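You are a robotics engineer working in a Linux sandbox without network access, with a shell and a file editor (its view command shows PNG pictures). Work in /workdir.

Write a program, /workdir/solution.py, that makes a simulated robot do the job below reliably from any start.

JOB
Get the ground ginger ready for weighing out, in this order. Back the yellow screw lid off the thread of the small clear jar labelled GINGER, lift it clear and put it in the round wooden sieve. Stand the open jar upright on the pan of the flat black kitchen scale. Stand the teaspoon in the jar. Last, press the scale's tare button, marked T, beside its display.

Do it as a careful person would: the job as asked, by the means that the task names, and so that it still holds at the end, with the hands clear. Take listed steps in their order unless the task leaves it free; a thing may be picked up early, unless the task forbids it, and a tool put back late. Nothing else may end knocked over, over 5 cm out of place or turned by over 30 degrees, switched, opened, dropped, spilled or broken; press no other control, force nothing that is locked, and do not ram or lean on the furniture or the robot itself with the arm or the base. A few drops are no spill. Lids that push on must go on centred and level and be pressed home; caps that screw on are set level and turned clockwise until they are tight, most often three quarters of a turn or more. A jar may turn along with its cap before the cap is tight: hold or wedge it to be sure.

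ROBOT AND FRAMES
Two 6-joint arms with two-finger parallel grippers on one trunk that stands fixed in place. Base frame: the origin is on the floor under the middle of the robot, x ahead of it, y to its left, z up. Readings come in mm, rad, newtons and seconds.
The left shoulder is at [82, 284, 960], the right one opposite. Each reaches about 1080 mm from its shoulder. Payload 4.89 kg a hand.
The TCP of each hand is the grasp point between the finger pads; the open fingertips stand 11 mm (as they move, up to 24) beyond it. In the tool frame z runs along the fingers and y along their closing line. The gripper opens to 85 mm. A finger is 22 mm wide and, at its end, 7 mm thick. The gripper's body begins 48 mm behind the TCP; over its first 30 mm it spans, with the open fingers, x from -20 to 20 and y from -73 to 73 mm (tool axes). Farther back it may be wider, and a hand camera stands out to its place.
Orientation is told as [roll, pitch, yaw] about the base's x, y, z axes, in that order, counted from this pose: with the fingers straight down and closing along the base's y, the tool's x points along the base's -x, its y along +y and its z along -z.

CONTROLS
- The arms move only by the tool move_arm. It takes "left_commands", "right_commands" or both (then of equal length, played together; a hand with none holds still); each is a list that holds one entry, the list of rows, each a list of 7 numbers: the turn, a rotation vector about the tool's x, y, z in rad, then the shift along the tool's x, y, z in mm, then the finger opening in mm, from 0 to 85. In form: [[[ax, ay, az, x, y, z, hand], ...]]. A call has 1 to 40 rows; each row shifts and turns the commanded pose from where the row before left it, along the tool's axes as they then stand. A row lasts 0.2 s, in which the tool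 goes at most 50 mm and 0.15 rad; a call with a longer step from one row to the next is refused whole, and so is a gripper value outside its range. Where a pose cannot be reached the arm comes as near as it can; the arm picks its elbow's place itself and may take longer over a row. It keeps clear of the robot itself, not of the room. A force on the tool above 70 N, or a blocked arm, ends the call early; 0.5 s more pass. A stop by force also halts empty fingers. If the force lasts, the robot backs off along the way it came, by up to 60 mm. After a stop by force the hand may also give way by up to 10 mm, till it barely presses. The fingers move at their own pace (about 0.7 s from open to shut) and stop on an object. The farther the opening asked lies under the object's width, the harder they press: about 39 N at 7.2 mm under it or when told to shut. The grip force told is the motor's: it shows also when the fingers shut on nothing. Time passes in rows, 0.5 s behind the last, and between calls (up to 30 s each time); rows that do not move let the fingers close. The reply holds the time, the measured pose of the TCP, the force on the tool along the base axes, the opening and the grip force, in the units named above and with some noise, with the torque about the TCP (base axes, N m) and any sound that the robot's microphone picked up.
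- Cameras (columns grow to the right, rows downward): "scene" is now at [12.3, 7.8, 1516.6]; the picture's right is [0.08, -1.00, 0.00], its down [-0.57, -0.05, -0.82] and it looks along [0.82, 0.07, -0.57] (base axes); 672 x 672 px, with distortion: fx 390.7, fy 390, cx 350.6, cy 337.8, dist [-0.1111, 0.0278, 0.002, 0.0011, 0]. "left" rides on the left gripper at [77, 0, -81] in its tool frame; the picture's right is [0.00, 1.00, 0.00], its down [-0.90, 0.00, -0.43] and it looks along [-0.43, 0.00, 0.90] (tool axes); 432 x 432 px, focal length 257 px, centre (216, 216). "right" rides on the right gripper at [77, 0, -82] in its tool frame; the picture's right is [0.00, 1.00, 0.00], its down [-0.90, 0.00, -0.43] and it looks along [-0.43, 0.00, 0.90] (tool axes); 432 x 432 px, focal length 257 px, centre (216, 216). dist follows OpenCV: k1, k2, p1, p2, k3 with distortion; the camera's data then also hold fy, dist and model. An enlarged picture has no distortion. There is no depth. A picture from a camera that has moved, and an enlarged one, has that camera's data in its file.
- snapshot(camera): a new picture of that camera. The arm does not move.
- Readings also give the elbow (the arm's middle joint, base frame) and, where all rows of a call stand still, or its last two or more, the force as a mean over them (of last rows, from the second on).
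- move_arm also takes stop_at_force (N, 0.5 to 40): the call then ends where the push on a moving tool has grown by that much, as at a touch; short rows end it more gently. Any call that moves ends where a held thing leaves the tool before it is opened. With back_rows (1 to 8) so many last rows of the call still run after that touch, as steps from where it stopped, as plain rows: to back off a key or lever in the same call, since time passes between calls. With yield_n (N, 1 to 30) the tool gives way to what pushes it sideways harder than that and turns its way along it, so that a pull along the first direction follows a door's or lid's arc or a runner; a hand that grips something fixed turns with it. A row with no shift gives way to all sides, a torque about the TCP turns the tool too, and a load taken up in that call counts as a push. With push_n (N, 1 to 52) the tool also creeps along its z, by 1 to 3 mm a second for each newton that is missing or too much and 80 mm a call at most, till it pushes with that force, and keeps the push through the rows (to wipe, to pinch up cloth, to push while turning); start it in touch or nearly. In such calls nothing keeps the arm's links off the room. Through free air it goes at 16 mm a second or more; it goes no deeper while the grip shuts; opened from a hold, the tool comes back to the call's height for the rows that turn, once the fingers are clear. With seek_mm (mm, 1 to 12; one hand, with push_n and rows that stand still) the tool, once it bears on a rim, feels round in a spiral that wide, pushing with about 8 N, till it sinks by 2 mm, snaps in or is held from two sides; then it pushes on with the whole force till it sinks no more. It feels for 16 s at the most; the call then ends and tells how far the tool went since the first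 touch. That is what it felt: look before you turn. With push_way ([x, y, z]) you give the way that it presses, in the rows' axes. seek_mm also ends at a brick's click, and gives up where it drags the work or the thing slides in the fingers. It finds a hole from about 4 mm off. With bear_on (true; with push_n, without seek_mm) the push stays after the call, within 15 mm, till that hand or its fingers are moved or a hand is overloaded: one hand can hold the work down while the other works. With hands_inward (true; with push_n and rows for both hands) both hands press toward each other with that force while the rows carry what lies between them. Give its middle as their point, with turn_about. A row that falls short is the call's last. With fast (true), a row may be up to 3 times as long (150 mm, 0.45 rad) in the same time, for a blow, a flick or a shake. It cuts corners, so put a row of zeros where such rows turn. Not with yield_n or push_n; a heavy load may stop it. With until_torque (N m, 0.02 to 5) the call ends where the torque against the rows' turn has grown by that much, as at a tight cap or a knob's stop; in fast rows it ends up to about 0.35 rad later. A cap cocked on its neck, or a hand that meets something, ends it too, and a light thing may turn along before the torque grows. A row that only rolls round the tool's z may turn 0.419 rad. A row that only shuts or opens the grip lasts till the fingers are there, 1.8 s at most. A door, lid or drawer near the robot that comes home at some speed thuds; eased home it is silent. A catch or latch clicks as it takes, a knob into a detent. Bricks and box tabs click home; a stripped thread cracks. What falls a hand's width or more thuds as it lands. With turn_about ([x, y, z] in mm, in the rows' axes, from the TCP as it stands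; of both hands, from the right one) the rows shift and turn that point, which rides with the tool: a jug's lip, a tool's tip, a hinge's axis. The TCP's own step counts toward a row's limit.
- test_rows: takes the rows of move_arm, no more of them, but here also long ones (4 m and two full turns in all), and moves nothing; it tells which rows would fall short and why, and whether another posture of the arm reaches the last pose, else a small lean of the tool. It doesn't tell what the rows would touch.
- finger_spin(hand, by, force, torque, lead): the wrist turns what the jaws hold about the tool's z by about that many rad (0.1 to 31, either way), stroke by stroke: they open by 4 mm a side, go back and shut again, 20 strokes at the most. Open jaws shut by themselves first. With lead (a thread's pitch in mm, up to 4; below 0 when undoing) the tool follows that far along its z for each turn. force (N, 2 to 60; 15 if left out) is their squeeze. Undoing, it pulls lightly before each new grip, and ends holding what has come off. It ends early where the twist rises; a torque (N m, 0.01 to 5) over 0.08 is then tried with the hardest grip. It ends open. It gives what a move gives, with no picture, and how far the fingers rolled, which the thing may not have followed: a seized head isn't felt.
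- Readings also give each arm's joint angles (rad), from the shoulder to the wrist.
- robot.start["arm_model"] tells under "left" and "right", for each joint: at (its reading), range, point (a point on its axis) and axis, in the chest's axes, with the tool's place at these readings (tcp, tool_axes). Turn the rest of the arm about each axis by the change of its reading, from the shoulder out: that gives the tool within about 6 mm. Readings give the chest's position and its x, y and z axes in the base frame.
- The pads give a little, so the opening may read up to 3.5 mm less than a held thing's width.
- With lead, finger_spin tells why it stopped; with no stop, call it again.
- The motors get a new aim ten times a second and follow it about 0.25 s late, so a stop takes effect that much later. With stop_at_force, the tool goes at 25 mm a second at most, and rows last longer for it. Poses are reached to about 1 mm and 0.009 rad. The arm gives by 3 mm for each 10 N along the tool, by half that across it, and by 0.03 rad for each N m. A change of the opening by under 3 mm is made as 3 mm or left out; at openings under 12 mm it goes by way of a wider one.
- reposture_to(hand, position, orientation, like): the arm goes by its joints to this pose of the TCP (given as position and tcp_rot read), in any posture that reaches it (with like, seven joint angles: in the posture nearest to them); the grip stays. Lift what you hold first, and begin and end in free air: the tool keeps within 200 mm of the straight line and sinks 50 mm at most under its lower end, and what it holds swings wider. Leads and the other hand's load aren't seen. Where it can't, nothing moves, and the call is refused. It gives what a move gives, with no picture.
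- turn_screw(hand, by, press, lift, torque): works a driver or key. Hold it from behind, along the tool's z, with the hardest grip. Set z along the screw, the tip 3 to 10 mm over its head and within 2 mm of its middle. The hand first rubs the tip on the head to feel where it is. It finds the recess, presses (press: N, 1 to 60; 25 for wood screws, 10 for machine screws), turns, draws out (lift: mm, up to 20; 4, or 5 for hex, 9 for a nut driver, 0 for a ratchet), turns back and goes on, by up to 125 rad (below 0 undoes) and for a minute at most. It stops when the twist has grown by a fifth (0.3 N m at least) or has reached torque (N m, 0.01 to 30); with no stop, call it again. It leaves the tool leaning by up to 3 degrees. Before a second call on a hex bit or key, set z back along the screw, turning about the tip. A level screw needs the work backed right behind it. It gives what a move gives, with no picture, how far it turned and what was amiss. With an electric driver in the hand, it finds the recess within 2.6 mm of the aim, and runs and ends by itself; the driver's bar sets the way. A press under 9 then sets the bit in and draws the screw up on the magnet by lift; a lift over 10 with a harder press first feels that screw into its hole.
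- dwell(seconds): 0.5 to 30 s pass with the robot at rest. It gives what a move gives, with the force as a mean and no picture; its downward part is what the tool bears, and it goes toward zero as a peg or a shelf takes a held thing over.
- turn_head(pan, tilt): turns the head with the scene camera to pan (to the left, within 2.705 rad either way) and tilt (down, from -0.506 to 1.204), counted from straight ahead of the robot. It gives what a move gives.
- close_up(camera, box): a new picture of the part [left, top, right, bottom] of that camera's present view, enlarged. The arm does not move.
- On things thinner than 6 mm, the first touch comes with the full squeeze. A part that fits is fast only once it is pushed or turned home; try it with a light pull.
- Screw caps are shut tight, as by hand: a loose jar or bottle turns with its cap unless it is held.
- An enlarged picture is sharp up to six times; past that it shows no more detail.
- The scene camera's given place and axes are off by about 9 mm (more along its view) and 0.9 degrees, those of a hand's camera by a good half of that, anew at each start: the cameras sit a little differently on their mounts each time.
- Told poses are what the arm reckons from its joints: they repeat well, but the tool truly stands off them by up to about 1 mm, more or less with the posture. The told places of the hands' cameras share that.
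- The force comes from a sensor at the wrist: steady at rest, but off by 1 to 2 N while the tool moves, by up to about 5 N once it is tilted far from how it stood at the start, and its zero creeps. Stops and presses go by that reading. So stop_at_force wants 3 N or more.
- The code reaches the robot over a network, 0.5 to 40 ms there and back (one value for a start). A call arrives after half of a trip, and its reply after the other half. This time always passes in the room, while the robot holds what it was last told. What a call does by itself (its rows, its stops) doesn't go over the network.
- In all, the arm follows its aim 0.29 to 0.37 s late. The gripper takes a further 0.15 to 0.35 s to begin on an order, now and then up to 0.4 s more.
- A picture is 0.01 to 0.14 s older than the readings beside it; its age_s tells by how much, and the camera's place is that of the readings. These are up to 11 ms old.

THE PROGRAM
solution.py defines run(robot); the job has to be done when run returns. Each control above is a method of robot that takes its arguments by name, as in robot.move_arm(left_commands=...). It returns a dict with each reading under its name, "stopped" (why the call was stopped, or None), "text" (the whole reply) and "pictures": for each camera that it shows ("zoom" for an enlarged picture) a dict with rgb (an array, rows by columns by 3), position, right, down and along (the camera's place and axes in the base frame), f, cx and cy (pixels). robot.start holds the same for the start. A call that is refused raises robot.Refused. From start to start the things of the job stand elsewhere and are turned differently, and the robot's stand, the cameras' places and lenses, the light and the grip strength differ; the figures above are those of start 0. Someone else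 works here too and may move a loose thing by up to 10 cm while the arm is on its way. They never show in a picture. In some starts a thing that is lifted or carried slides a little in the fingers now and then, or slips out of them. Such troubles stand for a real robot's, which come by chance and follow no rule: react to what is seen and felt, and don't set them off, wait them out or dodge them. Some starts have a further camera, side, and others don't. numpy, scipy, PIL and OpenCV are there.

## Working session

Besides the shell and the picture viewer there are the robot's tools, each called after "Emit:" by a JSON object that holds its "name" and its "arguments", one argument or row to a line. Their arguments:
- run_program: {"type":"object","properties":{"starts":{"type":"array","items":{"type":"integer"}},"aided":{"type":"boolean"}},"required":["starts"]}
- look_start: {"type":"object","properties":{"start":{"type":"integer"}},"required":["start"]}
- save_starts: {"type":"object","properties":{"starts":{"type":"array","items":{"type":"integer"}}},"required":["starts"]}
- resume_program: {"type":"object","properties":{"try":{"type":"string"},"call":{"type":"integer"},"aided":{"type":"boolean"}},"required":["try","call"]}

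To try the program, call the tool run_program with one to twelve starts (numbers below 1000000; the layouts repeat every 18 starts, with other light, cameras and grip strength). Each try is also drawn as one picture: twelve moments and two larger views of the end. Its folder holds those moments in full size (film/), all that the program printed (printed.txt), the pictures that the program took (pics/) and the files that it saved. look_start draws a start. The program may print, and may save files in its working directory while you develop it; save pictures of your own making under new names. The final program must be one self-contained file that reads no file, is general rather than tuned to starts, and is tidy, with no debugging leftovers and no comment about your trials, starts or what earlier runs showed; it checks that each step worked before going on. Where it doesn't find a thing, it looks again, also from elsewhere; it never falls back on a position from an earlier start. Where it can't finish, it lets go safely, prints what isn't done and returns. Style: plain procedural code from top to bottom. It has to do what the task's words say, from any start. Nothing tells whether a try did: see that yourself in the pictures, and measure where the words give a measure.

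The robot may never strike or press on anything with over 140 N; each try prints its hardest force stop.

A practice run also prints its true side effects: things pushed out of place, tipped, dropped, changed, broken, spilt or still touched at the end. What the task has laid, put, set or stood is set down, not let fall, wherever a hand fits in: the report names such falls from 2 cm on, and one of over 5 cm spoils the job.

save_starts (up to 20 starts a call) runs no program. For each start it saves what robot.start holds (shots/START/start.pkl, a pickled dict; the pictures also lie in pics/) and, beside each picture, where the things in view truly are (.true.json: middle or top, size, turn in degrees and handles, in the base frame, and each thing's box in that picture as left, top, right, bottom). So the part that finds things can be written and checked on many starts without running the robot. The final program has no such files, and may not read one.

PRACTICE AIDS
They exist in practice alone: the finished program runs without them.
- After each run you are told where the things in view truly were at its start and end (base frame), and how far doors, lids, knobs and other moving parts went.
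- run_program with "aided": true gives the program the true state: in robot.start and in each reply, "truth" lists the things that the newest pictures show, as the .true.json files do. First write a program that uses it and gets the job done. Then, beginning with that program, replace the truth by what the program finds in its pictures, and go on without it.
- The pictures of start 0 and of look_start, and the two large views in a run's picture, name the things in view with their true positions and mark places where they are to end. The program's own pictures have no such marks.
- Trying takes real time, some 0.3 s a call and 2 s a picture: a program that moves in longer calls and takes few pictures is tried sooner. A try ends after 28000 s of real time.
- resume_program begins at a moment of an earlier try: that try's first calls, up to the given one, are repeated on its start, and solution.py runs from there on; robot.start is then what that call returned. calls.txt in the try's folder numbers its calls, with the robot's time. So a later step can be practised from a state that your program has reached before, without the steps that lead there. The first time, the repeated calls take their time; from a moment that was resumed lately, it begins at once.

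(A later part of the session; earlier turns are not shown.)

View /workdir/dev/t.png

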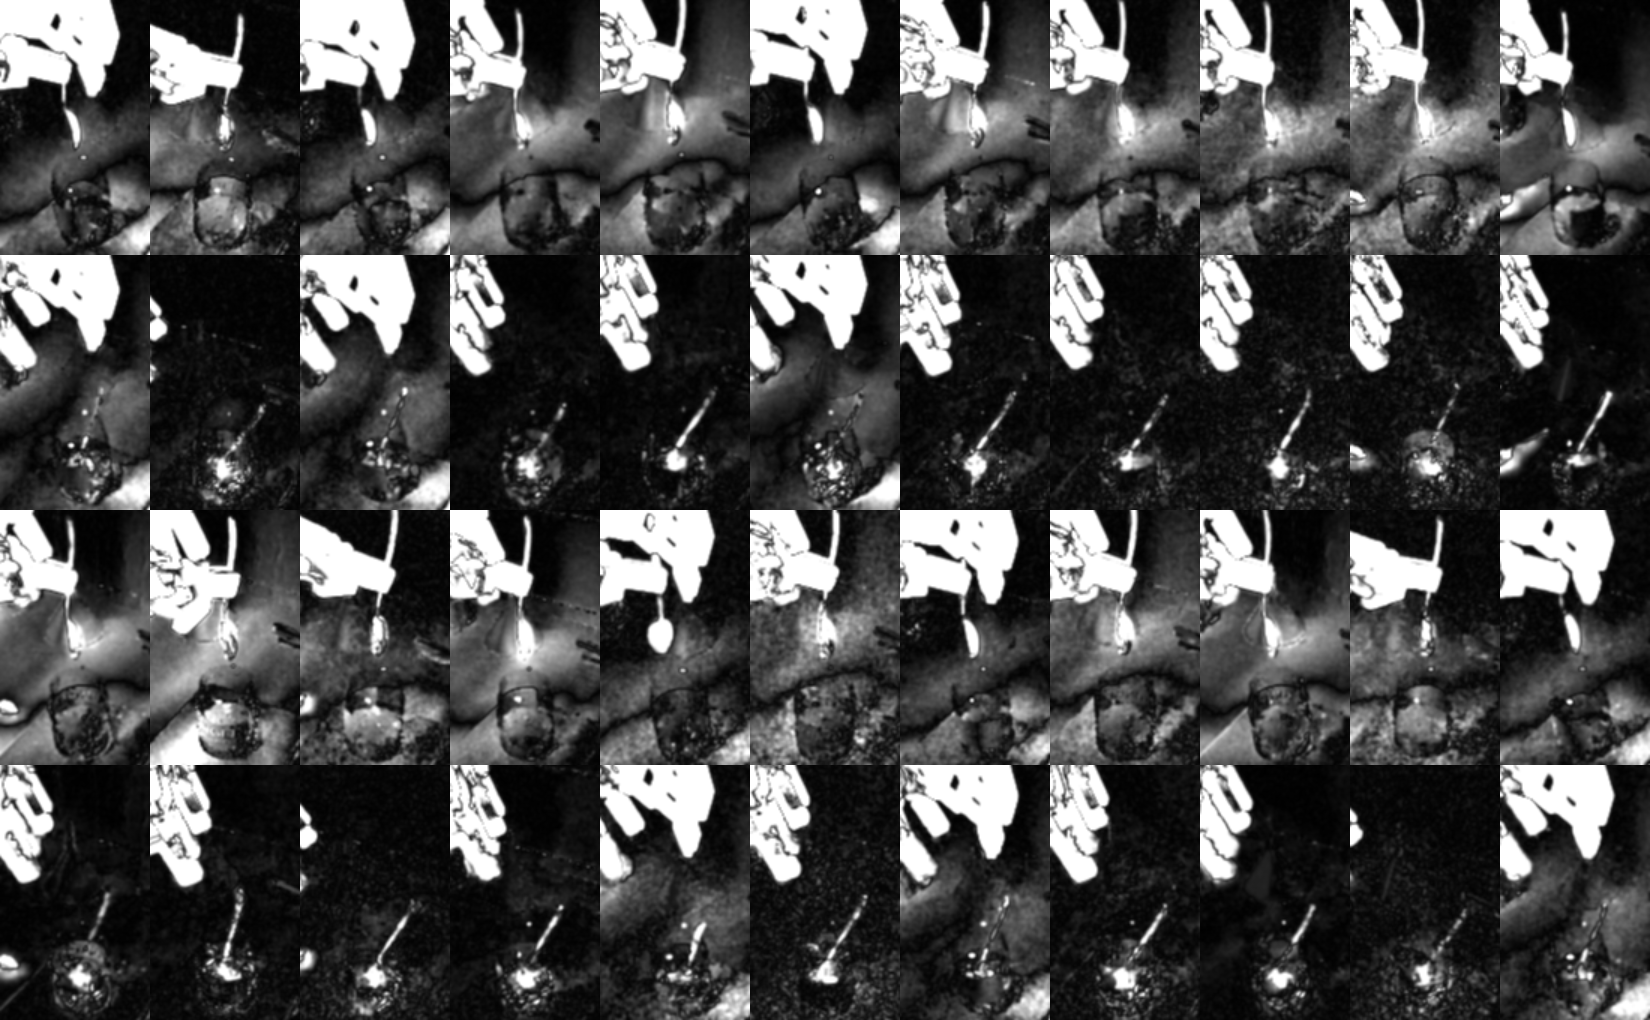

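```bash
cd /workdir && wc -l src/*.py && cat src/a_head.py src/b_view.py
```

```text
  100 src/a_head.py
  117 src/b_view.py
  225 src/c_find.py
  147 src/e_plan.py
  158 src/f_move.py
  451 src/g_job.py
 1198 total
"""Open the ginger jar, lay its lid in the sieve, stand the jar on the scale, stand the teaspoon in it, and tare.

The right hand holds and carries the jar and presses the button; the left hand handles the lid and the spoon.
Everything is found with the two hand cameras. Lengths are in mm, angles in degrees unless they are joint angles.
"""
import cv2
import numpy as np
from scipy import ndimage
from scipy.optimize import least_squares, minimize
from scipy.spatial import cKDTree
from scipy.spatial.transform import Rotation

# Sizes of the things; heights count from what they stand on.
JAR_RADIUS, JAR_HEIGHT, GINGER_DEPTH = 35.5, 100, 40
LID_RADIUS, LID_HEIGHT, LID_TOP = 34.7, 14, 103
SIEVE_RADIUS, SIEVE_HEIGHT, SIEVE_FLOOR = 88, 62, 16
SCALE_HALF, SCALE_HEIGHT = (110, 85), 18
PAN, DISPLAY, BUTTON = (18, 0), (-86, 0), (-86, -55)  # on the scale: towards its back, to its left
SPOON_TIP, SPOON_PINCH, SPOON_NECK = 70, -13, 5  # along the spoon from its middle, towards the bowl
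FAN_FOOT, FAN_REACH = 100, 145

# The arms.
SHOULDER = dict(left=np.array([60.0, 420.0, 960.0]), right=np.array([60.0, -420.0, 960.0]))
UPPER_ARM, FOREARM, WRIST_ASIDE, WRIST_LINK, WRIST_TO_TCP = 425, 392, 134, 100, 242
FINGER_HALF, FINGER_BALLS = 11, 12
CAMERA_PLACE, CAMERA_ALONG = np.array([77.0, 0.0, -81.0]), np.array([-0.43, 0.0, 0.9])  # in the tool frame
WRIST_UP = [0.1, 0.1, 0.0, 1.7, -0.5, -1.57, 0.0]  # a posture that keeps the right wrist above a level tool
PARKED = np.array([300.0, 700.0, 1300.0]), np.diag([-1.0, 1.0, -1.0])
OTHER = dict(left='right', right='left')
STROKE = 60

AREA = (500, 1220, -450, 800)  # the part of the room that is searched: x from, to, y from, to
UP = np.array([0.0, 0.0, 1.0])
DOWN = np.diag([-1.0, 1.0, -1.0])

now = {}  # the latest readings
world = {}  # what has been found so far
loads = {}  # for a hand that holds something, balls that cover it (tool frame)
opening = {}  # the opening that each hand was last told
camera_fix = {}  # each hand camera's shift and turn on its mount


class Failed(Exception):
    """A step cannot be finished."""


class Slipped(Failed):
    """A held thing has left the fingers."""


def at(xy, height):
    """The point at this height above the counter."""
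    return np.array([xy[0], xy[1], world['counter'] + height])


def way(heading):
    return np.array([np.cos(np.radians(heading)), np.sin(np.radians(heading)), 0.0])


def bearing(step):
    return np.degrees(np.arctan2(step[1], step[0]))


def apart(a, b):
    return np.hypot(a[0] - b[0], a[1] - b[1])


def placed(thing, local):
    """Points given along and across a thing (x, y, heading), in the base frame's x and y."""
    return thing[:2] + np.asarray(local, float) @ np.array([way(thing[2])[:2], way(thing[2] + 90)[:2]])


def lifted(xy, height):
    """Many points at these heights above the counter."""
    z = np.broadcast_to(world['counter'] + np.asarray(height, float), xy.shape[:-1])
    return np.concatenate([xy, z[..., None]], axis=-1)


def lattice(xs, ys):
    return np.stack(np.meshgrid(xs, ys, indexing='ij'), axis=-1).astype(float)


def cells(step):
    return lattice(np.arange(AREA[0], AREA[1], step), np.arange(AREA[2], AREA[3], step))


def circle(count):
    angles = np.arange(count) * 2 * np.pi / count
    return np.column_stack([np.cos(angles), np.sin(angles)])


def ramp(value, low, high):
    return np.clip((value - low) / (high - low), 0, 1).astype(np.float32)


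def fingertip(width):
    """How far the fingertips stand beyond the TCP."""
    return np.interp(width, [30, 70, 85], [23.5, 15, 11])


# ---------------------------------------------------------------- pictures

def corrected(view, fix):
    return view['place'] + view['axes'] @ fix[:3], view['axes'] @ cv2.Rodrigues(fix[3:])[0]


def project(view, points):
    place, axes = corrected(view, camera_fix[view['hand']])
    seen = (points - place) @ axes
    return seen[..., :2] / np.maximum(seen[..., 2:], 1e-3) * view['f'] + view['centre']


def on_plane(view, pixels, z, fix):
    place, axes = corrected(view, fix)
    rays = np.column_stack([(pixels - view['centre']) / view['f'], np.ones(len(pixels))]) @ axes.T
    return place + rays * (z - place[2]) / rays[:, 2:]


def sample(view, image, points):
    """The image's values at a two-dimensional array of points, and which of them are in sight."""
    pixels = np.clip(project(view, points), -9, 9999).astype(np.float32)
    values = cv2.remap(image, pixels, None, cv2.INTER_LINEAR, borderMode=cv2.BORDER_REPLICATE)
    return values, cv2.remap(view['mask'], pixels, None, cv2.INTER_NEAREST) > 0


def mask_out(view, points):
    pixels = np.clip(project(view, points), -9999, 9999).astype(np.int32)
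    cv2.fillConvexPoly(view['mask'], cv2.convexHull(pixels), 0)


def corners(xs, ys, zs):
    return np.array([[x, y, z] for x in xs for y in ys for z in zs], float)


def make_view(hand, picture, position, axes, width):
    """A picture with its camera, the hand's own fingers masked, and its colours counted from the counter's."""
    rgb = np.ascontiguousarray(picture['rgb'])
    view = dict(hand=hand, rgb=rgb, mask=np.ones(rgb.shape[:2], np.uint8), f=picture['f'],
                place=np.array(picture['position'], float), centre=np.array([picture['cx'], picture['cy']]) - 0.5,
                axes=np.column_stack([picture['right'], picture['down'], picture['along']]))
    tip, half = fingertip(width) + 3, width / 2
    mask_out(view, position + corners([-20, 20], [-60, 60], [-80, -51]) @ axes.T)
    for side in (-1, 1):
        pad = corners([-14, 14], [side * (half - 3), side * (half + 12)], [tip - 42, tip])
        link = np.vstack([corners([-16, 16], [side * (half - 2), side * (half + 24)], [tip - 42]),
                          corners([-20, 20], [side * 15, side * 80], [-78])])
        mask_out(view, position + pad @ axes.T)
        mask_out(view, position + link @ axes.T)
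    red, green, blue = cv2.split(np.log(cv2.GaussianBlur(rgb.astype(np.float32), (0, 0), 0.8) + 5))
    colours = np.dstack([green - red, green - blue, green])
    values, ok = sample(view, colours, lifted(cells(6)[16:100], 0))
    values = values[ok]
    wood = world.setdefault(hand + ' wood', np.median(values, axis=0))
    for radius in (0.12, 0.08, 0.06, 0.06):
        alike = np.linalg.norm((values - wood) * [1, 0.5, 0.1], axis=1) < radius
        if alike.sum() > 50:
            wood = np.median(values[alike], axis=0)
    green, warm, light = cv2.split(colours - wood)
    sheen = np.clip(light - 0.1, 0, 0.45)
    glare = ramp(rgb[..., 0], 230.0, 248.0) * ramp(rgb[..., 1], 180.0, 205.0) * ramp(warm, -0.3, -0.2)
    view.update(
        yellow=np.maximum(ramp(warm + sheen, 0.25, 0.55), glare) * ramp(green, -0.3, -0.2) * ramp(green, 0.35, 0.2) * ramp(light + warm, 0, 0.3),
        ginger=ramp(warm, 0.1, 0.3) * ramp(green, -0.25, -0.15) * ramp(green, 0.35, 0.2),
        beech=ramp(warm - green, 0.04, 0.22) * ramp(warm, 0.6, 0.4) * ramp(green, -0.25, -0.17),
        black=ramp(green - warm, 0.05, 0.3), blue=ramp(green - warm, 0.5, 0.7) * ramp(green, 0.2, 0.3),
        steel=ramp(green, 0.01, 0.11), shine=ramp(green, 0.01, 0.11) * np.maximum(ramp(light, -0.5, -0.2), ramp(warm, -0.17, -0.1)), light=light,
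        clutter=ramp(cv2.GaussianBlur(np.hypot(green, warm / 2), (0, 0), 1.0), 0.03, 0.07))
    return view


def match_grain(first, second, flats, points):
    """Pixel pairs that show the same bit of the counter's grain in two views."""
    patch, reach = 14, 12
    (grain_a, ok_a), (grain_b, ok_b) = flats
    pairs = []
    for r, c in np.argwhere((ok_a & ok_b)[::20, ::20]) * 20:
        wide = patch + reach
        fit = cv2.matchTemplate(grain_b[r - wide:r + wide + 1, c - wide:c + wide + 1],
                                grain_a[r - patch:r + patch + 1, c - patch:c + patch + 1], cv2.TM_CCOEFF_NORMED)
        i, j = np.unravel_index(fit.argmax(), fit.shape)
        if fit[i, j] > 0.7 and 0 < min(i, j) and max(i, j) < 2 * reach:
            di, dj = ((a - c) / (2 * (a + c - 2 * b) - 1e-9) for a, b, c in (fit[i - 1:i + 2, j], fit[i, j - 1:j + 2]))
            step = (i + di - reach) * (points[1, 0] - points[0, 0]) + (j + dj - reach) * (points[0, 1] - points[0, 0])
            pairs.append((points[r, c], points[r, c] + step))
    pairs = np.reshape(pairs, (-1, 2, 3))
    return first, project(first, pairs[:, 0]), second, project(second, pairs[:, 1])


def calibrate(views):
    """Find how the cameras sit on the hands, and the counter's height, by making the views of its grain agree."""
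    points = lifted(cells(1.5), 0)
    flats = []
    for view in views:
        grey, ok = sample(view, view['rgb'].mean(axis=2, dtype=np.float32), points)
        rays = points - view['place']
        ok &= np.linalg.norm(rays, axis=2) < -2 * rays[..., 2]
        ok = ndimage.minimum_filter(ok, 41)
        ok[:27] = ok[-27:] = ok[:, :27] = ok[:, -27:] = False
        flats.append((cv2.GaussianBlur(grey, (0, 0), 1.2) - cv2.GaussianBlur(grey, (0, 0), 5), ok))
    matches = [match_grain(views[i], views[j], (flats[i], flats[j]), points) for i in range(len(views)) for j in range(i)]
    if sum(len(match[1]) for match in matches) < 100:
        raise Failed('the counter is not seen well enough to set up the cameras')
    spread = np.array([3, 3, 5, 0.006, 0.006, 0.006])

    def gaps(x):
        fix, z = dict(left=x[:6] * spread, right=x[6:12] * spread), world['counter'] + x[12]
        return np.vstack([on_plane(a, pa, z, fix[a['hand']]) - on_plane(b, pb, z, fix[b['hand']])
                          for a, pa, b, pb in matches])[:, :2]

    x = np.zeros(13)
    for tolerance in (10, 5, 2.5, 1.5, 1, 1):
        weight = 1 / (1 + (np.linalg.norm(gaps(x), axis=1, keepdims=True) / tolerance) ** 2)
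        x = least_squares(lambda x: np.r_[(gaps(x) * weight).ravel() / 3, x[:12]], x, max_nfev=3).x
    camera_fix.update(left=x[:6] * spread, right=x[6:12] * spread)
    world['counter'] += x[12]
```

```bash
cd /workdir && cat src/c_find.py
```

```text
# ---------------------------------------------------------------- finding things

def climb(score, start, steps):
    """The best place near the start, and its score."""
    simplex = np.vstack([start, start + np.diag(steps)])
    best = minimize(lambda x: -score(x), start, method='Nelder-Mead',
                    options=dict(initial_simplex=simplex, xatol=0.1, fatol=1e-3))
    return best.x, -best.fun


def pooled(parts):
    """The mean of (values, in sight) pairs along their last axis; it counts less where little is in sight."""
    total = sum((values * ok).sum(axis=-1) for values, ok in parts)
    count = sum(ok.sum(axis=-1) for _, ok in parts)
    return total / np.maximum(count, 0.7 * parts[0][1].shape[-1])


def outline(views, colour, centres, radius, bottom, top, gap):
    """How much more of a colour lies just inside than just outside the outlines of upright cylinders."""
    out = circle(48)
    parts = []
    for view in views:
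        height = np.where((view['place'][:2] - centres) @ out.T > radius, bottom, top)
        inner, ok = sample(view, view[colour], lifted(centres[:, None] + (radius - gap) * out, height))
        outer, also = sample(view, view[colour], lifted(centres[:, None] + (radius + gap) * out, height))
        parts.append((inner - outer, ok & also))
    return pooled(parts)


def filling(views, colour, centres, radius, height):
    """How much of a colour lies in level discs."""
    disc = np.vstack([circle(12) * radius, circle(6) * radius / 2])
    return pooled([sample(view, view[colour], lifted(centres[:, None] + disc, height)) for view in views])


def candidates(near, step):
    centres = cells(step).reshape(-1, 2)
    return centres if near is None else centres[np.hypot(*(centres - near[:2]).T) < 150]


def find_round(views, near, colour, radius, height, tops, gaps):
    """The best fit of an upright cylinder of a colour, out of the heights given for its top."""
    centres = candidates(near, 8)
    found = []
    for top in tops:
        def edge(centres, gap):
            return outline(views, colour, centres, radius, top - height, top, gap)

        start = centres[(filling(views, colour, centres, 0.75 * radius, top) + edge(centres, 7)).argmax()]
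        xy, fit = climb(lambda xy: np.mean([edge(xy[None], gap) for gap in gaps]), start, [3, 3])
        found.append((fit, filling(views, colour, xy[None], 0.75 * radius, top)[0], np.r_[xy, top]))
    return max(found, key=lambda item: item[0])


def find_lid(views, near=None):
    """The lid's middle and the height of its top: on the jar or, once it is off, lying somewhere."""
    tops = [LID_TOP] + ([LID_HEIGHT, LID_HEIGHT + SIEVE_FLOOR] if 'jar' in world else [])
    fit, fill, lid = find_round(views, near, 'yellow', LID_RADIUS, LID_HEIGHT, tops, (1, 3))
    world['score'] = fit, fill
    return lid if fit > 0.33 and fill > 0.65 else None


def find_jar(views, near=None):
    """The open jar's middle, by the ginger in it, and the height of what it stands on."""
    fit, fill, jar = find_round(views, near, 'ginger', JAR_RADIUS - 3, GINGER_DEPTH - 3, [GINGER_DEPTH + SCALE_HEIGHT / 2], (3, 6))
    base = floor_under(jar)
    fit, fill, jar = find_round(views, jar, 'ginger', JAR_RADIUS - 3, GINGER_DEPTH - 3, [GINGER_DEPTH + base], (3, 6))
    world['score'] = fit, fill
    return np.r_[jar[:2], base] if fit > 0.3 and fill > 0.5 else None


def find_sieve(views, near=None):
    def score(centres, gap):
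        return outline(views, 'beech', centres, SIEVE_RADIUS, 0, SIEVE_HEIGHT, gap)

    centres = candidates(near, 6)
    xy, edge = climb(lambda c: score(c[None], 3)[0], centres[score(centres, 5).argmax()], [3, 3])
    world['score'] = edge,
    return xy if edge > 0.2 else None


def find_fan(views):
    centres = candidates(None, 10)
    score = outline(views, 'blue', centres, FAN_FOOT, 0, 10, 12) + filling(views, 'blue', centres, 70, 15)
    world['score'] = score.max(),
    return centres[score.argmax()] if score.max() > 0.8 else None


def flat_map(views, colour, height, step):
    """The mean of a colour on a level grid over the counter, and where any view shows it."""
    parts = [sample(view, view[colour], lifted(cells(step), height)) for view in views]
    count = sum(ok.astype(np.float32) for _, ok in parts)
    return sum(values * ok for values, ok in parts) / np.maximum(count, 1), count > 0


def find_shape(views, colour, inside, heights, outside, near):
    """The best places (x, y, heading) for a flat shape: its colour is at its inside points and not at its outside points."""
    step = 3
    flat, seen = flat_map(views, colour, np.mean(heights), step)
    flat[~seen] = 0.4
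    allowed = True if near is None else np.linalg.norm(cells(step) - near[:2], axis=2) < 150
    size = int(np.linalg.norm(outside, axis=1).max() / step) + 2
    rough = []
    for heading in range(0, 360, 4):
        kernel = np.zeros((2 * size + 1,) * 2, np.float32)
        for points, sign in ((inside, 1), (outside, -1)):
            spots = np.rint(placed(np.array([0, 0, heading]), points) / step).astype(int) + size
            np.add.at(kernel, tuple(spots.T), sign / len(points))
        fit = cv2.filter2D(flat, -1, kernel) * allowed
        i, j = np.unravel_index(fit.argmax(), fit.shape)
        rough.append((fit[i, j], AREA[0] + i * step, AREA[2] + j * step, heading))

    def score(thing):
        return share(views, colour, thing, inside, heights) + share(views, colour, thing, outside, np.mean(heights), False) - 1

    return [climb(score, np.array(start[1:], float), [2, 2, 2]) for start in sorted(rough)[-6:]]


def share(views, colour, thing, points, heights, present=True):
    """How much of a colour is present at (or absent from) points on a thing."""
    parts = [sample(view, view[colour], lifted(placed(thing, points), heights)[None]) for view in views]
    return pooled([(values if present else 1 - values, ok) for values, ok in parts])[0]


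def rectangle(half_x, half_y):
    """Points along a rectangle's sides, short of its corners."""
    along = np.linspace(-0.8, 0.8, 20)
    return np.vstack([lattice(along * half_x, [-half_y, half_y]).reshape(-1, 2),
                      lattice([-half_x, half_x], along * half_y).reshape(-1, 2)])


def find_scale(views, near=None):
    """The scale's middle and the heading from its display to its back."""
    inside, outside = (np.vstack([rectangle(*np.add(SCALE_HALF, side * gap)) for gap in (1, 3, 6, 10)]) for side in (-1, 1))
    scale, fit = max(find_shape(views, 'black', inside, SCALE_HEIGHT - 6, outside, near), key=lambda item: item[1])
    turned = scale + [0, 0, 180]
    front, back = (filling(views, 'light', placed(option, DISPLAY)[None], 11, SCALE_HEIGHT)[0] for option in (scale, turned))
    world['score'] = fit, abs(front - back)
    if 'scale' in world:
        front, back = (way(option[2]) @ way(world['scale'][2]) for option in (scale, turned))
    if fit < 0.45 or abs(front - back) < 0.2:
        return None
    return scale if front > back else turned


def off_scale(xy):
    """How far places lie outside the scale's outline."""
    local = placed(np.array([0, 0, -world['scale'][2]]), xy[..., :2] - world['scale'][:2])
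    return np.linalg.norm(np.maximum(np.abs(local) - SCALE_HALF, 0), axis=-1)


def floor_under(xy):
    """The height of what a thing at this place stands on: the scale or the counter."""
    return SCALE_HEIGHT * (off_scale(xy) == 0)


def spoon_outline():
    """Points on the spoon's handle, in its bowl, left and right of its handle, and round its ends."""
    along = np.arange(-66, 22, 3)
    handle, left, right = (lattice(along, across).reshape(-1, 2) for across in ([-2, 2], [9], [-9]))
    bowl = np.vstack([circle(24) * [17, 10], circle(12) * [8, 5]]) + [49, 0]
    ends = np.vstack([circle(36)[-15:] * [26, 20] + [49, 0], circle(36)[:16] * [26, 20] + [49, 0],
                      lattice([-75, -78], [-3, 0, 3]).reshape(-1, 2)])
    return handle, bowl, left, right, ends


def find_spoon(views, near=None):
    """The spoon's middle and the heading from its handle to its bowl: against the wood, or else against something dark."""
    handle, bowl, left, right, ends = spoon_outline()
    rise = np.interp(handle[:, 0], [-45, 20], [1.5, 13])
    for colour, base in (('steel', 0), ('shine', 0), ('shine', SCALE_HEIGHT)):
        found = []
        for spoon, fit in find_shape(views, colour, np.vstack([handle, bowl]), base + np.r_[rise, np.full(len(bowl), 8)],
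                                     np.vstack([left, right, ends]), near):
            beside = min(share(views, colour, spoon, side, base + 7, False) for side in (left, right))
            weakest = min(share(views, colour, spoon, handle, base + rise) + beside,
                          share(views, colour, spoon, bowl, base + 8) + share(views, colour, spoon, ends, base + 8, False)) - 1
            found.append((fit, weakest, spoon))
        fit, weakest, spoon = max(found, key=lambda item: item[0] + item[1])
        world['score'] = fit, weakest
        if fit > 0.5 and weakest > 0.35 and base == floor_under(spoon):
            return spoon
    return None


FINDERS = dict(lid=find_lid, jar=find_jar, sieve=find_sieve, scale=find_scale, spoon=find_spoon)


def map_clutter(views):
    """Note where the counter is bare, and the space that the other things on it may take up."""
    step = 8
    xy = cells(step)
    solid = []
    for height in range(0, 130, step):
        parts = [sample(view, view['clutter'], lifted(xy, height)) for view in views]
        through = sum(ok & (values < 0.3) for values, ok in parts)
        solid.append(through < np.maximum(1, sum(ok for _, ok in parts) // 2 - 1))
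    solid = np.logical_and.accumulate(solid)
    counter = xy[..., 0] > xy[np.argmax(solid[0].mean(axis=1) < 0.7), 0, 0] + step
    known = obstacles('fan').query(lifted(xy, 0), distance_upper_bound=40)[0] < 22
    known |= np.linalg.norm(xy - world['sieve'], axis=2) < SIEVE_RADIUS
    standing = ndimage.binary_opening(solid[2] & counter & ~known, np.ones((2, 2)))
    solid &= ndimage.binary_dilation(standing, iterations=2) & counter & ~known
    skin = solid & ~ndimage.binary_erosion(solid, border_value=1)
    skin[-1] = solid[-1]
    world['clutter'] = np.vstack([lifted(xy[layer], level * step) for level, layer in enumerate(skin)])
    world['edge'] = xy[counter][:, 0].min()
    world['bare'] = xy[ndimage.distance_transform_edt(counter & ~solid[0]) * step > 50]


def display_points():
    return lifted(placed(world['scale'], DISPLAY + lattice(np.arange(-8, 8, 0.5), np.arange(-25, 25, 0.5))), SCALE_HEIGHT)


def writing_width(view):
    """How wide the writing on the scale's display is."""
    light, ok = sample(view, view['light'], display_points())
    ink = np.flatnonzero((light < np.percentile(light, [4, 80]).mean()).mean(axis=0) > 0.15)
    return (ink[-1] - ink[0]) / 2 if ok.all() and len(ink) else np.inf


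def likeness(before, after, points):
    """How alike two pictures are where the first one shows these points: 1 if nothing has changed."""
    return np.corrcoef(*(sample(before, view['light'], points)[0].ravel() for view in (before, after)))[0, 1]
```

```bash
cd /workdir && cat src/e_plan.py src/f_move.py
```

```text
# ---------------------------------------------------------------- planning

def tool(heading, pitch, roll=0):
    """The tool's axes: fingers down, tipped forward along the heading, then rolled (180 puts the camera on top)."""
    tipped = Rotation.from_euler('ZY', [heading, -pitch], degrees=True).as_matrix()
    return tipped @ DOWN @ Rotation.from_euler('z', roll, degrees=True).as_matrix()


def pose(hand):
    axes = Rotation.from_euler('xyz', now[hand + '_tcp_rot']).as_matrix() @ DOWN
    return np.array(now[hand + '_position'], float), axes


def resting(hand):
    """A pose that is up and back, out of the other hand's way."""
    return (at((560, 380), 300), tool(20, 25, 180)) if hand == 'left' else (at((520, -290), 300), tool(30, 66, 180))


def backed(goal, distance):
    return goal[0] - goal[1][:, 2] * distance, goal[1]


def raised(goal, height):
    return goal[0] + UP * height, goal[1]


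def outward(hand, xy):
    """The heading from the arm's shoulder to a place."""
    return bearing(np.asarray(xy[:2]) - SHOULDER[hand][:2])


def hand_balls(width):
    """Balls (x, y, z, radius, in the tool frame) that cover the hand: first the fingers, then camera and body."""
    tip, half = fingertip(width), width / 2
    finger = np.array([[-5, half + 4, tip - 6, 6], [5, half + 4, tip - 6, 6], [0, half + 6, tip - 22, 11],
                       [0, half + 11, tip - 42, 15], [0, 40 + 0.42 * half, -52, 20], [0, 40 + 0.35 * half, -80, 22]])
    body = [[0, -22, -74, 24], [0, 22, -74, 24], [74, 0, -107, 22], [90, 0, -107, 22], [50, 0, -115, 18],
            [-44, 0, -100, 17], [-44, 0, -118, 17], *([0, 0, z, 40] for z in (-135, -170, -205, -240, -270))]
    return np.vstack([finger, finger * [1, -1, 1, 1], body])


def arm_shape(hand, positions, frames):
    """For each pose: with what ease the arm reaches it (as a gap), its last joint's angle, and balls that cover its links.

    The left arm works with its first wrist joint behind the tool, the right arm with that joint ahead of it or above.
    """
    side = 1 if hand == 'left' else -1
    along = frames[:, :, 2]
    wrist = positions - WRIST_TO_TCP * along
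    span = wrist - SHOULDER[hand]
    turn = np.arctan2(span[:, 1], span[:, 0]) + side * np.arcsin(np.minimum(WRIST_ASIDE / np.hypot(*span[:, :2].T), 1))
    across = np.column_stack([-np.sin(turn), np.cos(turn), 0 * turn])
    link = side * np.cross(along, across)
    bend = np.linalg.norm(link, axis=1)
    link /= np.maximum(bend, 1e-6)[:, None]
    roll = np.degrees(np.arctan2(np.sum(link * frames[:, :, 1], axis=1), -np.sum(link * frames[:, :, 0], axis=1)))
    knuckle = wrist - WRIST_LINK * link
    forearm_end = knuckle + side * WRIST_ASIDE * across
    span = forearm_end - SHOULDER[hand]
    length = np.linalg.norm(span, axis=1, keepdims=True)
    ahead = (length ** 2 + UPPER_ARM ** 2 - FOREARM ** 2) / (2 * length)
    aloft = np.sqrt(np.maximum(UPPER_ARM ** 2 - ahead ** 2, 0))
    elbow = SHOULDER[hand] + (ahead * span + aloft * np.cross(span, across)) / length
    fold = np.sum(link * (elbow - forearm_end), axis=1)
    ease = np.min([length[:, 0] - 290, 3 * (UPPER_ARM + FOREARM - 6 - length[:, 0]), 200 * (bend - 0.35),
                   3 * (174 - np.abs(roll)), 0.9 * FOREARM - fold], axis=0)
    balls = [forearm_end + share * (elbow - forearm_end) for share in np.linspace(0, 1, 9)]
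    balls += [knuckle + side * aside * across for aside in (0, 45, 90, 160)] + [(knuckle + wrist) / 2, knuckle - 25 * link]
    return ease, roll, np.stack(balls, axis=1)


def body_balls(hand, positions, frames, width, load):
    """The middles, in each pose, and the radii of balls that cover the load, the hand and the arm."""
    links = arm_shape(hand, positions, frames)[2]
    balls = hand_balls(width) if load is None else np.vstack([load, hand_balls(width)])
    middles = positions[:, None] + np.einsum('nij,kj->nki', frames, balls[:, :3])
    return np.concatenate([middles, links], axis=1), np.r_[balls[:, 3], np.full(links.shape[1], 44)]


def line(hand, start, goal, step, turn):
    """Poses along a straight move; the tool rolls the long way round where the short way would cross its joint's stop."""
    change = start[1].T @ goal[1]
    normal = np.cross(UP, change[:, 2])
    swing = normal / max(np.linalg.norm(normal), 1e-9) * np.arctan2(np.linalg.norm(normal), change[2, 2])
    rest = Rotation.from_rotvec(-swing).as_matrix() @ change
    short = np.arctan2(rest[1, 0], rest[0, 0])
    for twist in (short, short - np.copysign(2 * np.pi, short)):
        count = max(np.linalg.norm(goal[0] - start[0]) / step, np.hypot(np.linalg.norm(swing), twist) / turn, 1)
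        shares = np.linspace(0, 1, int(np.ceil(count)) + 1)[:, None]
        positions = start[0] + shares * (goal[0] - start[0])
        frames = start[1] @ (Rotation.from_rotvec(shares * swing) * Rotation.from_rotvec(shares * twist * UP)).as_matrix()
        if np.abs(np.diff(arm_shape(hand, positions, frames)[1])).max() < 180:
            break
    return positions, frames


def column(xy, top):
    return np.vstack([lifted(xy, height) for height in np.linspace(0, top, int(top / 8) + 2)])


def obstacles(*skip):
    """A search tree of points on all that stands on the counter, but for the things named."""
    shapes = dict(
        lid=lambda lid: column(lid[:2] + np.vstack([circle(24) * JAR_RADIUS, circle(8) * 18]), lid[2]),
        jar=lambda jar: column(jar[:2] + circle(24) * JAR_RADIUS, jar[2] + JAR_HEIGHT),
        sieve=lambda sieve: column(sieve + np.vstack([circle(60) * SIEVE_RADIUS, circle(60) * (SIEVE_RADIUS - 4)]), SIEVE_HEIGHT),
        scale=lambda scale: column(placed(scale, lattice(np.linspace(-1, 1, 23), np.linspace(-1, 1, 18)).reshape(-1, 2) * SCALE_HALF), SCALE_HEIGHT),
        spoon=lambda spoon: column(placed(spoon, np.vstack(spoon_outline()[:2])), 12),
        fan=lambda fan: column(fan + circle(60) * FAN_REACH, 450), clutter=lambda points: points)
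    return cKDTree(np.vstack([shape(world[name]) for name, shape in shapes.items() if name in world and name not in skip]))


def clearance(hand, poses, room, width=None, other=None):
    """The least gap to the room, to the other arm and to the arm's limits along straight moves through these poses.

    Parts of the arm that are hardly moved from where they are now count as having more room than they do.
    """
    lines = [line(hand, start, goal, 12, 0.15) for start, goal in zip(poses, poses[1:])]
    positions, frames = (np.concatenate(part) for part in zip((pose(hand)[0][None], pose(hand)[1][None]), *lines))
    ease = arm_shape(hand, positions, frames)[0][1:].min()
    if ease < -15:
        return -np.inf
    middles, radii = body_balls(hand, positions, frames, width or now[hand + '_width'], loads.get(hand))
    radii = radii - np.maximum(20 - np.linalg.norm(middles[1:] - middles[0], axis=2), 0)
    middles, body = middles[1:], FINGER_BALLS + len(loads.get(hand, ()))
    gaps = [room.query(middles, distance_upper_bound=100)[0] - radii, (middles[..., 2] - radii - world['counter'])[:, body:]]
    partner = OTHER[hand]
    position, axes = other or pose(partner)
    theirs, their_radii = body_balls(partner, position[None], axes[None], 85, None)
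    between = np.linalg.norm(middles[:, :, None] - theirs[0], axis=3) - radii[..., None] - their_radii
    if other or partner in loads:
        between = between[..., FINGER_BALLS:]
    return min(ease, between.min(), *(gap.min() for gap in gaps)) if between.min() > 0 else -np.inf


def choose(options, gap, wanted=12, least=0):
    """The first option with the gap wanted, else the roomiest one, else None."""
    best, widest = None, least
    for option in options:
        width = gap(option)
        if width >= wanted:
            return option
        if width > widest + (0 if best is None else 1):
            best, widest = option, width
    return best


# ---------------------------------------------------------------- moving and looking

def send(robot, hand, rows, **options):
    """Play the rows; True if they were stopped early."""
    for first in range(0, len(rows), 40):
        width = now[hand + '_width']
        now.update(robot.move_arm(**{hand + '_commands': [rows[first:first + 40]]}, **options))
        if hand in loads and now[hand + '_width'] < width - 4:
            del loads[hand]
            raise Slipped(f'the {hand} hand lost what it held')
        if now['stopped']:
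            return True
    return False


def grip(robot, hand, width):
    """Open or shut the fingers and tell where they stopped."""
    loads.pop(hand, None)
    if opening[hand] != width:
        opening[hand] = width
        send(robot, hand, [[0, 0, 0, 0, 0, 0, width]])
    return now[hand + '_width']


def hold(hand, points, radius):
    """Note that the hand now carries something that balls round these points cover."""
    position, axes = pose(hand)
    loads[hand] = np.column_stack([(points - position) @ axes, np.full(len(points), radius)])


def move(robot, hand, goal, step=40, touch=None):
    """Go straight to a pose. With touch, stop where the force has grown by that much, and tell whether it did."""
    positions, frames = line(hand, pose(hand), goal, step, 0.135)
    turns = Rotation.from_matrix(frames[:-1].transpose(0, 2, 1) @ frames[1:]).as_rotvec()
    shifts = np.einsum('nij,ni->nj', frames[:-1], np.diff(positions, axis=0))
    rows = np.column_stack([turns, shifts, np.full(len(turns), opening[hand])]).tolist()
    if touch:
        return send(robot, hand, rows, stop_at_force=touch)
    if send(robot, hand, rows) or np.linalg.norm(pose(hand)[0] - goal[0]) > 10:
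        raise Failed(f'the {hand} hand was held up on its way')
    return False


def free_route(hand, goal):
    """Poses that lead the hand through free air to a goal: straight, or over the things in between; else None."""
    start, room = pose(hand), obstacles()
    routes = [[start, goal]]
    for height in (150, 200, 250, 300):
        first, last = (raised(end, max(world['counter'] + height - end[0][2], 0)) for end in (start, goal))
        middle = at((start[0] + goal[0]) / 2, height)
        middle -= way(outward(hand, middle)) * max(apart(middle, SHOULDER[hand]) - 650, 0)
        routes += [[start, first, last, goal], [start, (middle, start[1]), (middle, goal[1]), goal]]
    routes += [[start, backed(start, back), resting(hand), backed(goal, back), goal] for back in (0, 60)]
    return choose(routes, lambda route: clearance(hand, route, room), wanted=25, least=-15)


def travel(robot, hand, goal):
    route = free_route(hand, goal)
    if route is None:
        raise Failed(f'no free way for the {hand} hand')
    for end in route[1:]:
        if np.linalg.norm(end[0] - pose(hand)[0]) > 2 or np.abs(end[1] - pose(hand)[1]).max() > 0.02:
            move(robot, hand, end)


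def rest(robot, hand):
    travel(robot, hand, resting(hand))


def look(robot, hand):
    """A view from a hand's camera, with what the hand holds and the other arm masked."""
    now.update(robot.snapshot(camera=hand))
    position, axes = pose(hand)
    view = make_view(hand, now['pictures'][hand], position, axes, now[hand + '_width'])
    mask_robot(view, hand)
    return view


def mask_robot(view, hand):
    position, axes = pose(hand)
    if hand in loads:
        cover = loads[hand][:, None, :3] + corners([-1, 1], [-1, 1], [-1, 1]) * loads[hand][:, None, 3:]
        mask_out(view, position + cover.reshape(-1, 3) @ axes.T)
    position, axes = pose(OTHER[hand])
    (middles,), radii = body_balls(OTHER[hand], position[None], axes[None], now[OTHER[hand] + '_width'], None)
    for middle, radius in zip(middles, radii + 4):
        if (middle - view['place']) @ view['axes'][:, 2] > 2 * radius:
            mask_out(view, middle + radius * circle(12) @ view['axes'][:, :2].T)


def look_down_at(robot, target, distance=300):
    """Bring the left camera over a point, or as near to that as there is room for, and take a picture."""
    options = []
    for pitch in (25, 40, 55, 70):
        for turn in (25, -25, 50, -50):
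            axes = tool(outward('left', target) + turn, pitch, 180)
            options.append((target - axes @ (CAMERA_PLACE + distance * CAMERA_ALONG), axes))
    rolls = arm_shape('left', *map(np.array, zip(pose('left'), *options)))[1]
    room = obstacles()
    for i in np.argsort(np.abs(rolls[1:] - rolls[0]) > 180, kind='stable'):
        if clearance('left', [options[i]] * 2, room) > 45 and free_route('left', options[i]):
            travel(robot, 'left', options[i])
            break
    return look(robot, 'left')


def search(robot, name, last=None):
    """Find a thing afresh: look where it was last, and then from other places over the counter."""
    last = world.get(name) if last is None else last
    spots = [(640, 150), (850, 300), (800, -50), (620, 380), (950, 100), (600, -100), (540, 150)]
    for spot in spots if last is None else [last] + spots:
        found = FINDERS[name]([look_down_at(robot, at(spot, 0), 340)])
        if found is not None:
            world[name] = found
            return
    raise Failed(f'the {name} is not to be seen')


def find_again(robot, name, view):
    """Find a thing in a view, near where it was, or else search for it."""
    seen = FINDERS[name]([view], world[name])
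    if seen is None:
        search(robot, name)
    else:
        world[name] = seen


def close_in(robot, hand, name, goal, stages, watcher=None):
    """Bring the hand along its fingers to a pose at a thing, looking at every stage.

    Gives the pose as corrected by the last look. Where the thing is no longer in its place, the hand backs out,
    the thing is found again and None is given.
    """
    planned = world[name]
    travel(robot, hand, backed(goal, stages[0]))
    for stage in stages:
        shift = np.r_[world[name][:2] - planned[:2], 0]
        bumped = stage != stages[0] and move(robot, hand, backed((goal[0] + shift, goal[1]), stage), touch=10)
        seen = FINDERS[name]([look(robot, watcher or hand)], world[name])
        if bumped or seen is None or differ(seen, world[name]):
            move(robot, hand, backed(pose(hand), stages[0] - stage), 20)
            find_again(robot, name, look(robot, watcher or hand))
            return None
        world[name] = seen
    return goal[0] + np.r_[world[name][:2] - planned[:2], 0], goal[1]


def differ(a, b):
    """Whether two sightings are too far apart to be of a thing that has stayed put."""
    return apart(a, b) > 7 or np.any(np.abs((a[2:] - b[2:] + 180) % 360 - 180) > 7)


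def set_down(robot, hand, goal, spare=20):
    """Lower what is held along a straight line to a pose, and on by the spare depth till it rests."""
    if not move(robot, hand, goal, 4, touch=5) and not move(robot, hand, raised(goal, -spare), 3, touch=5):
        raise Failed(f'the {hand} hand feels nothing under what it holds')
```

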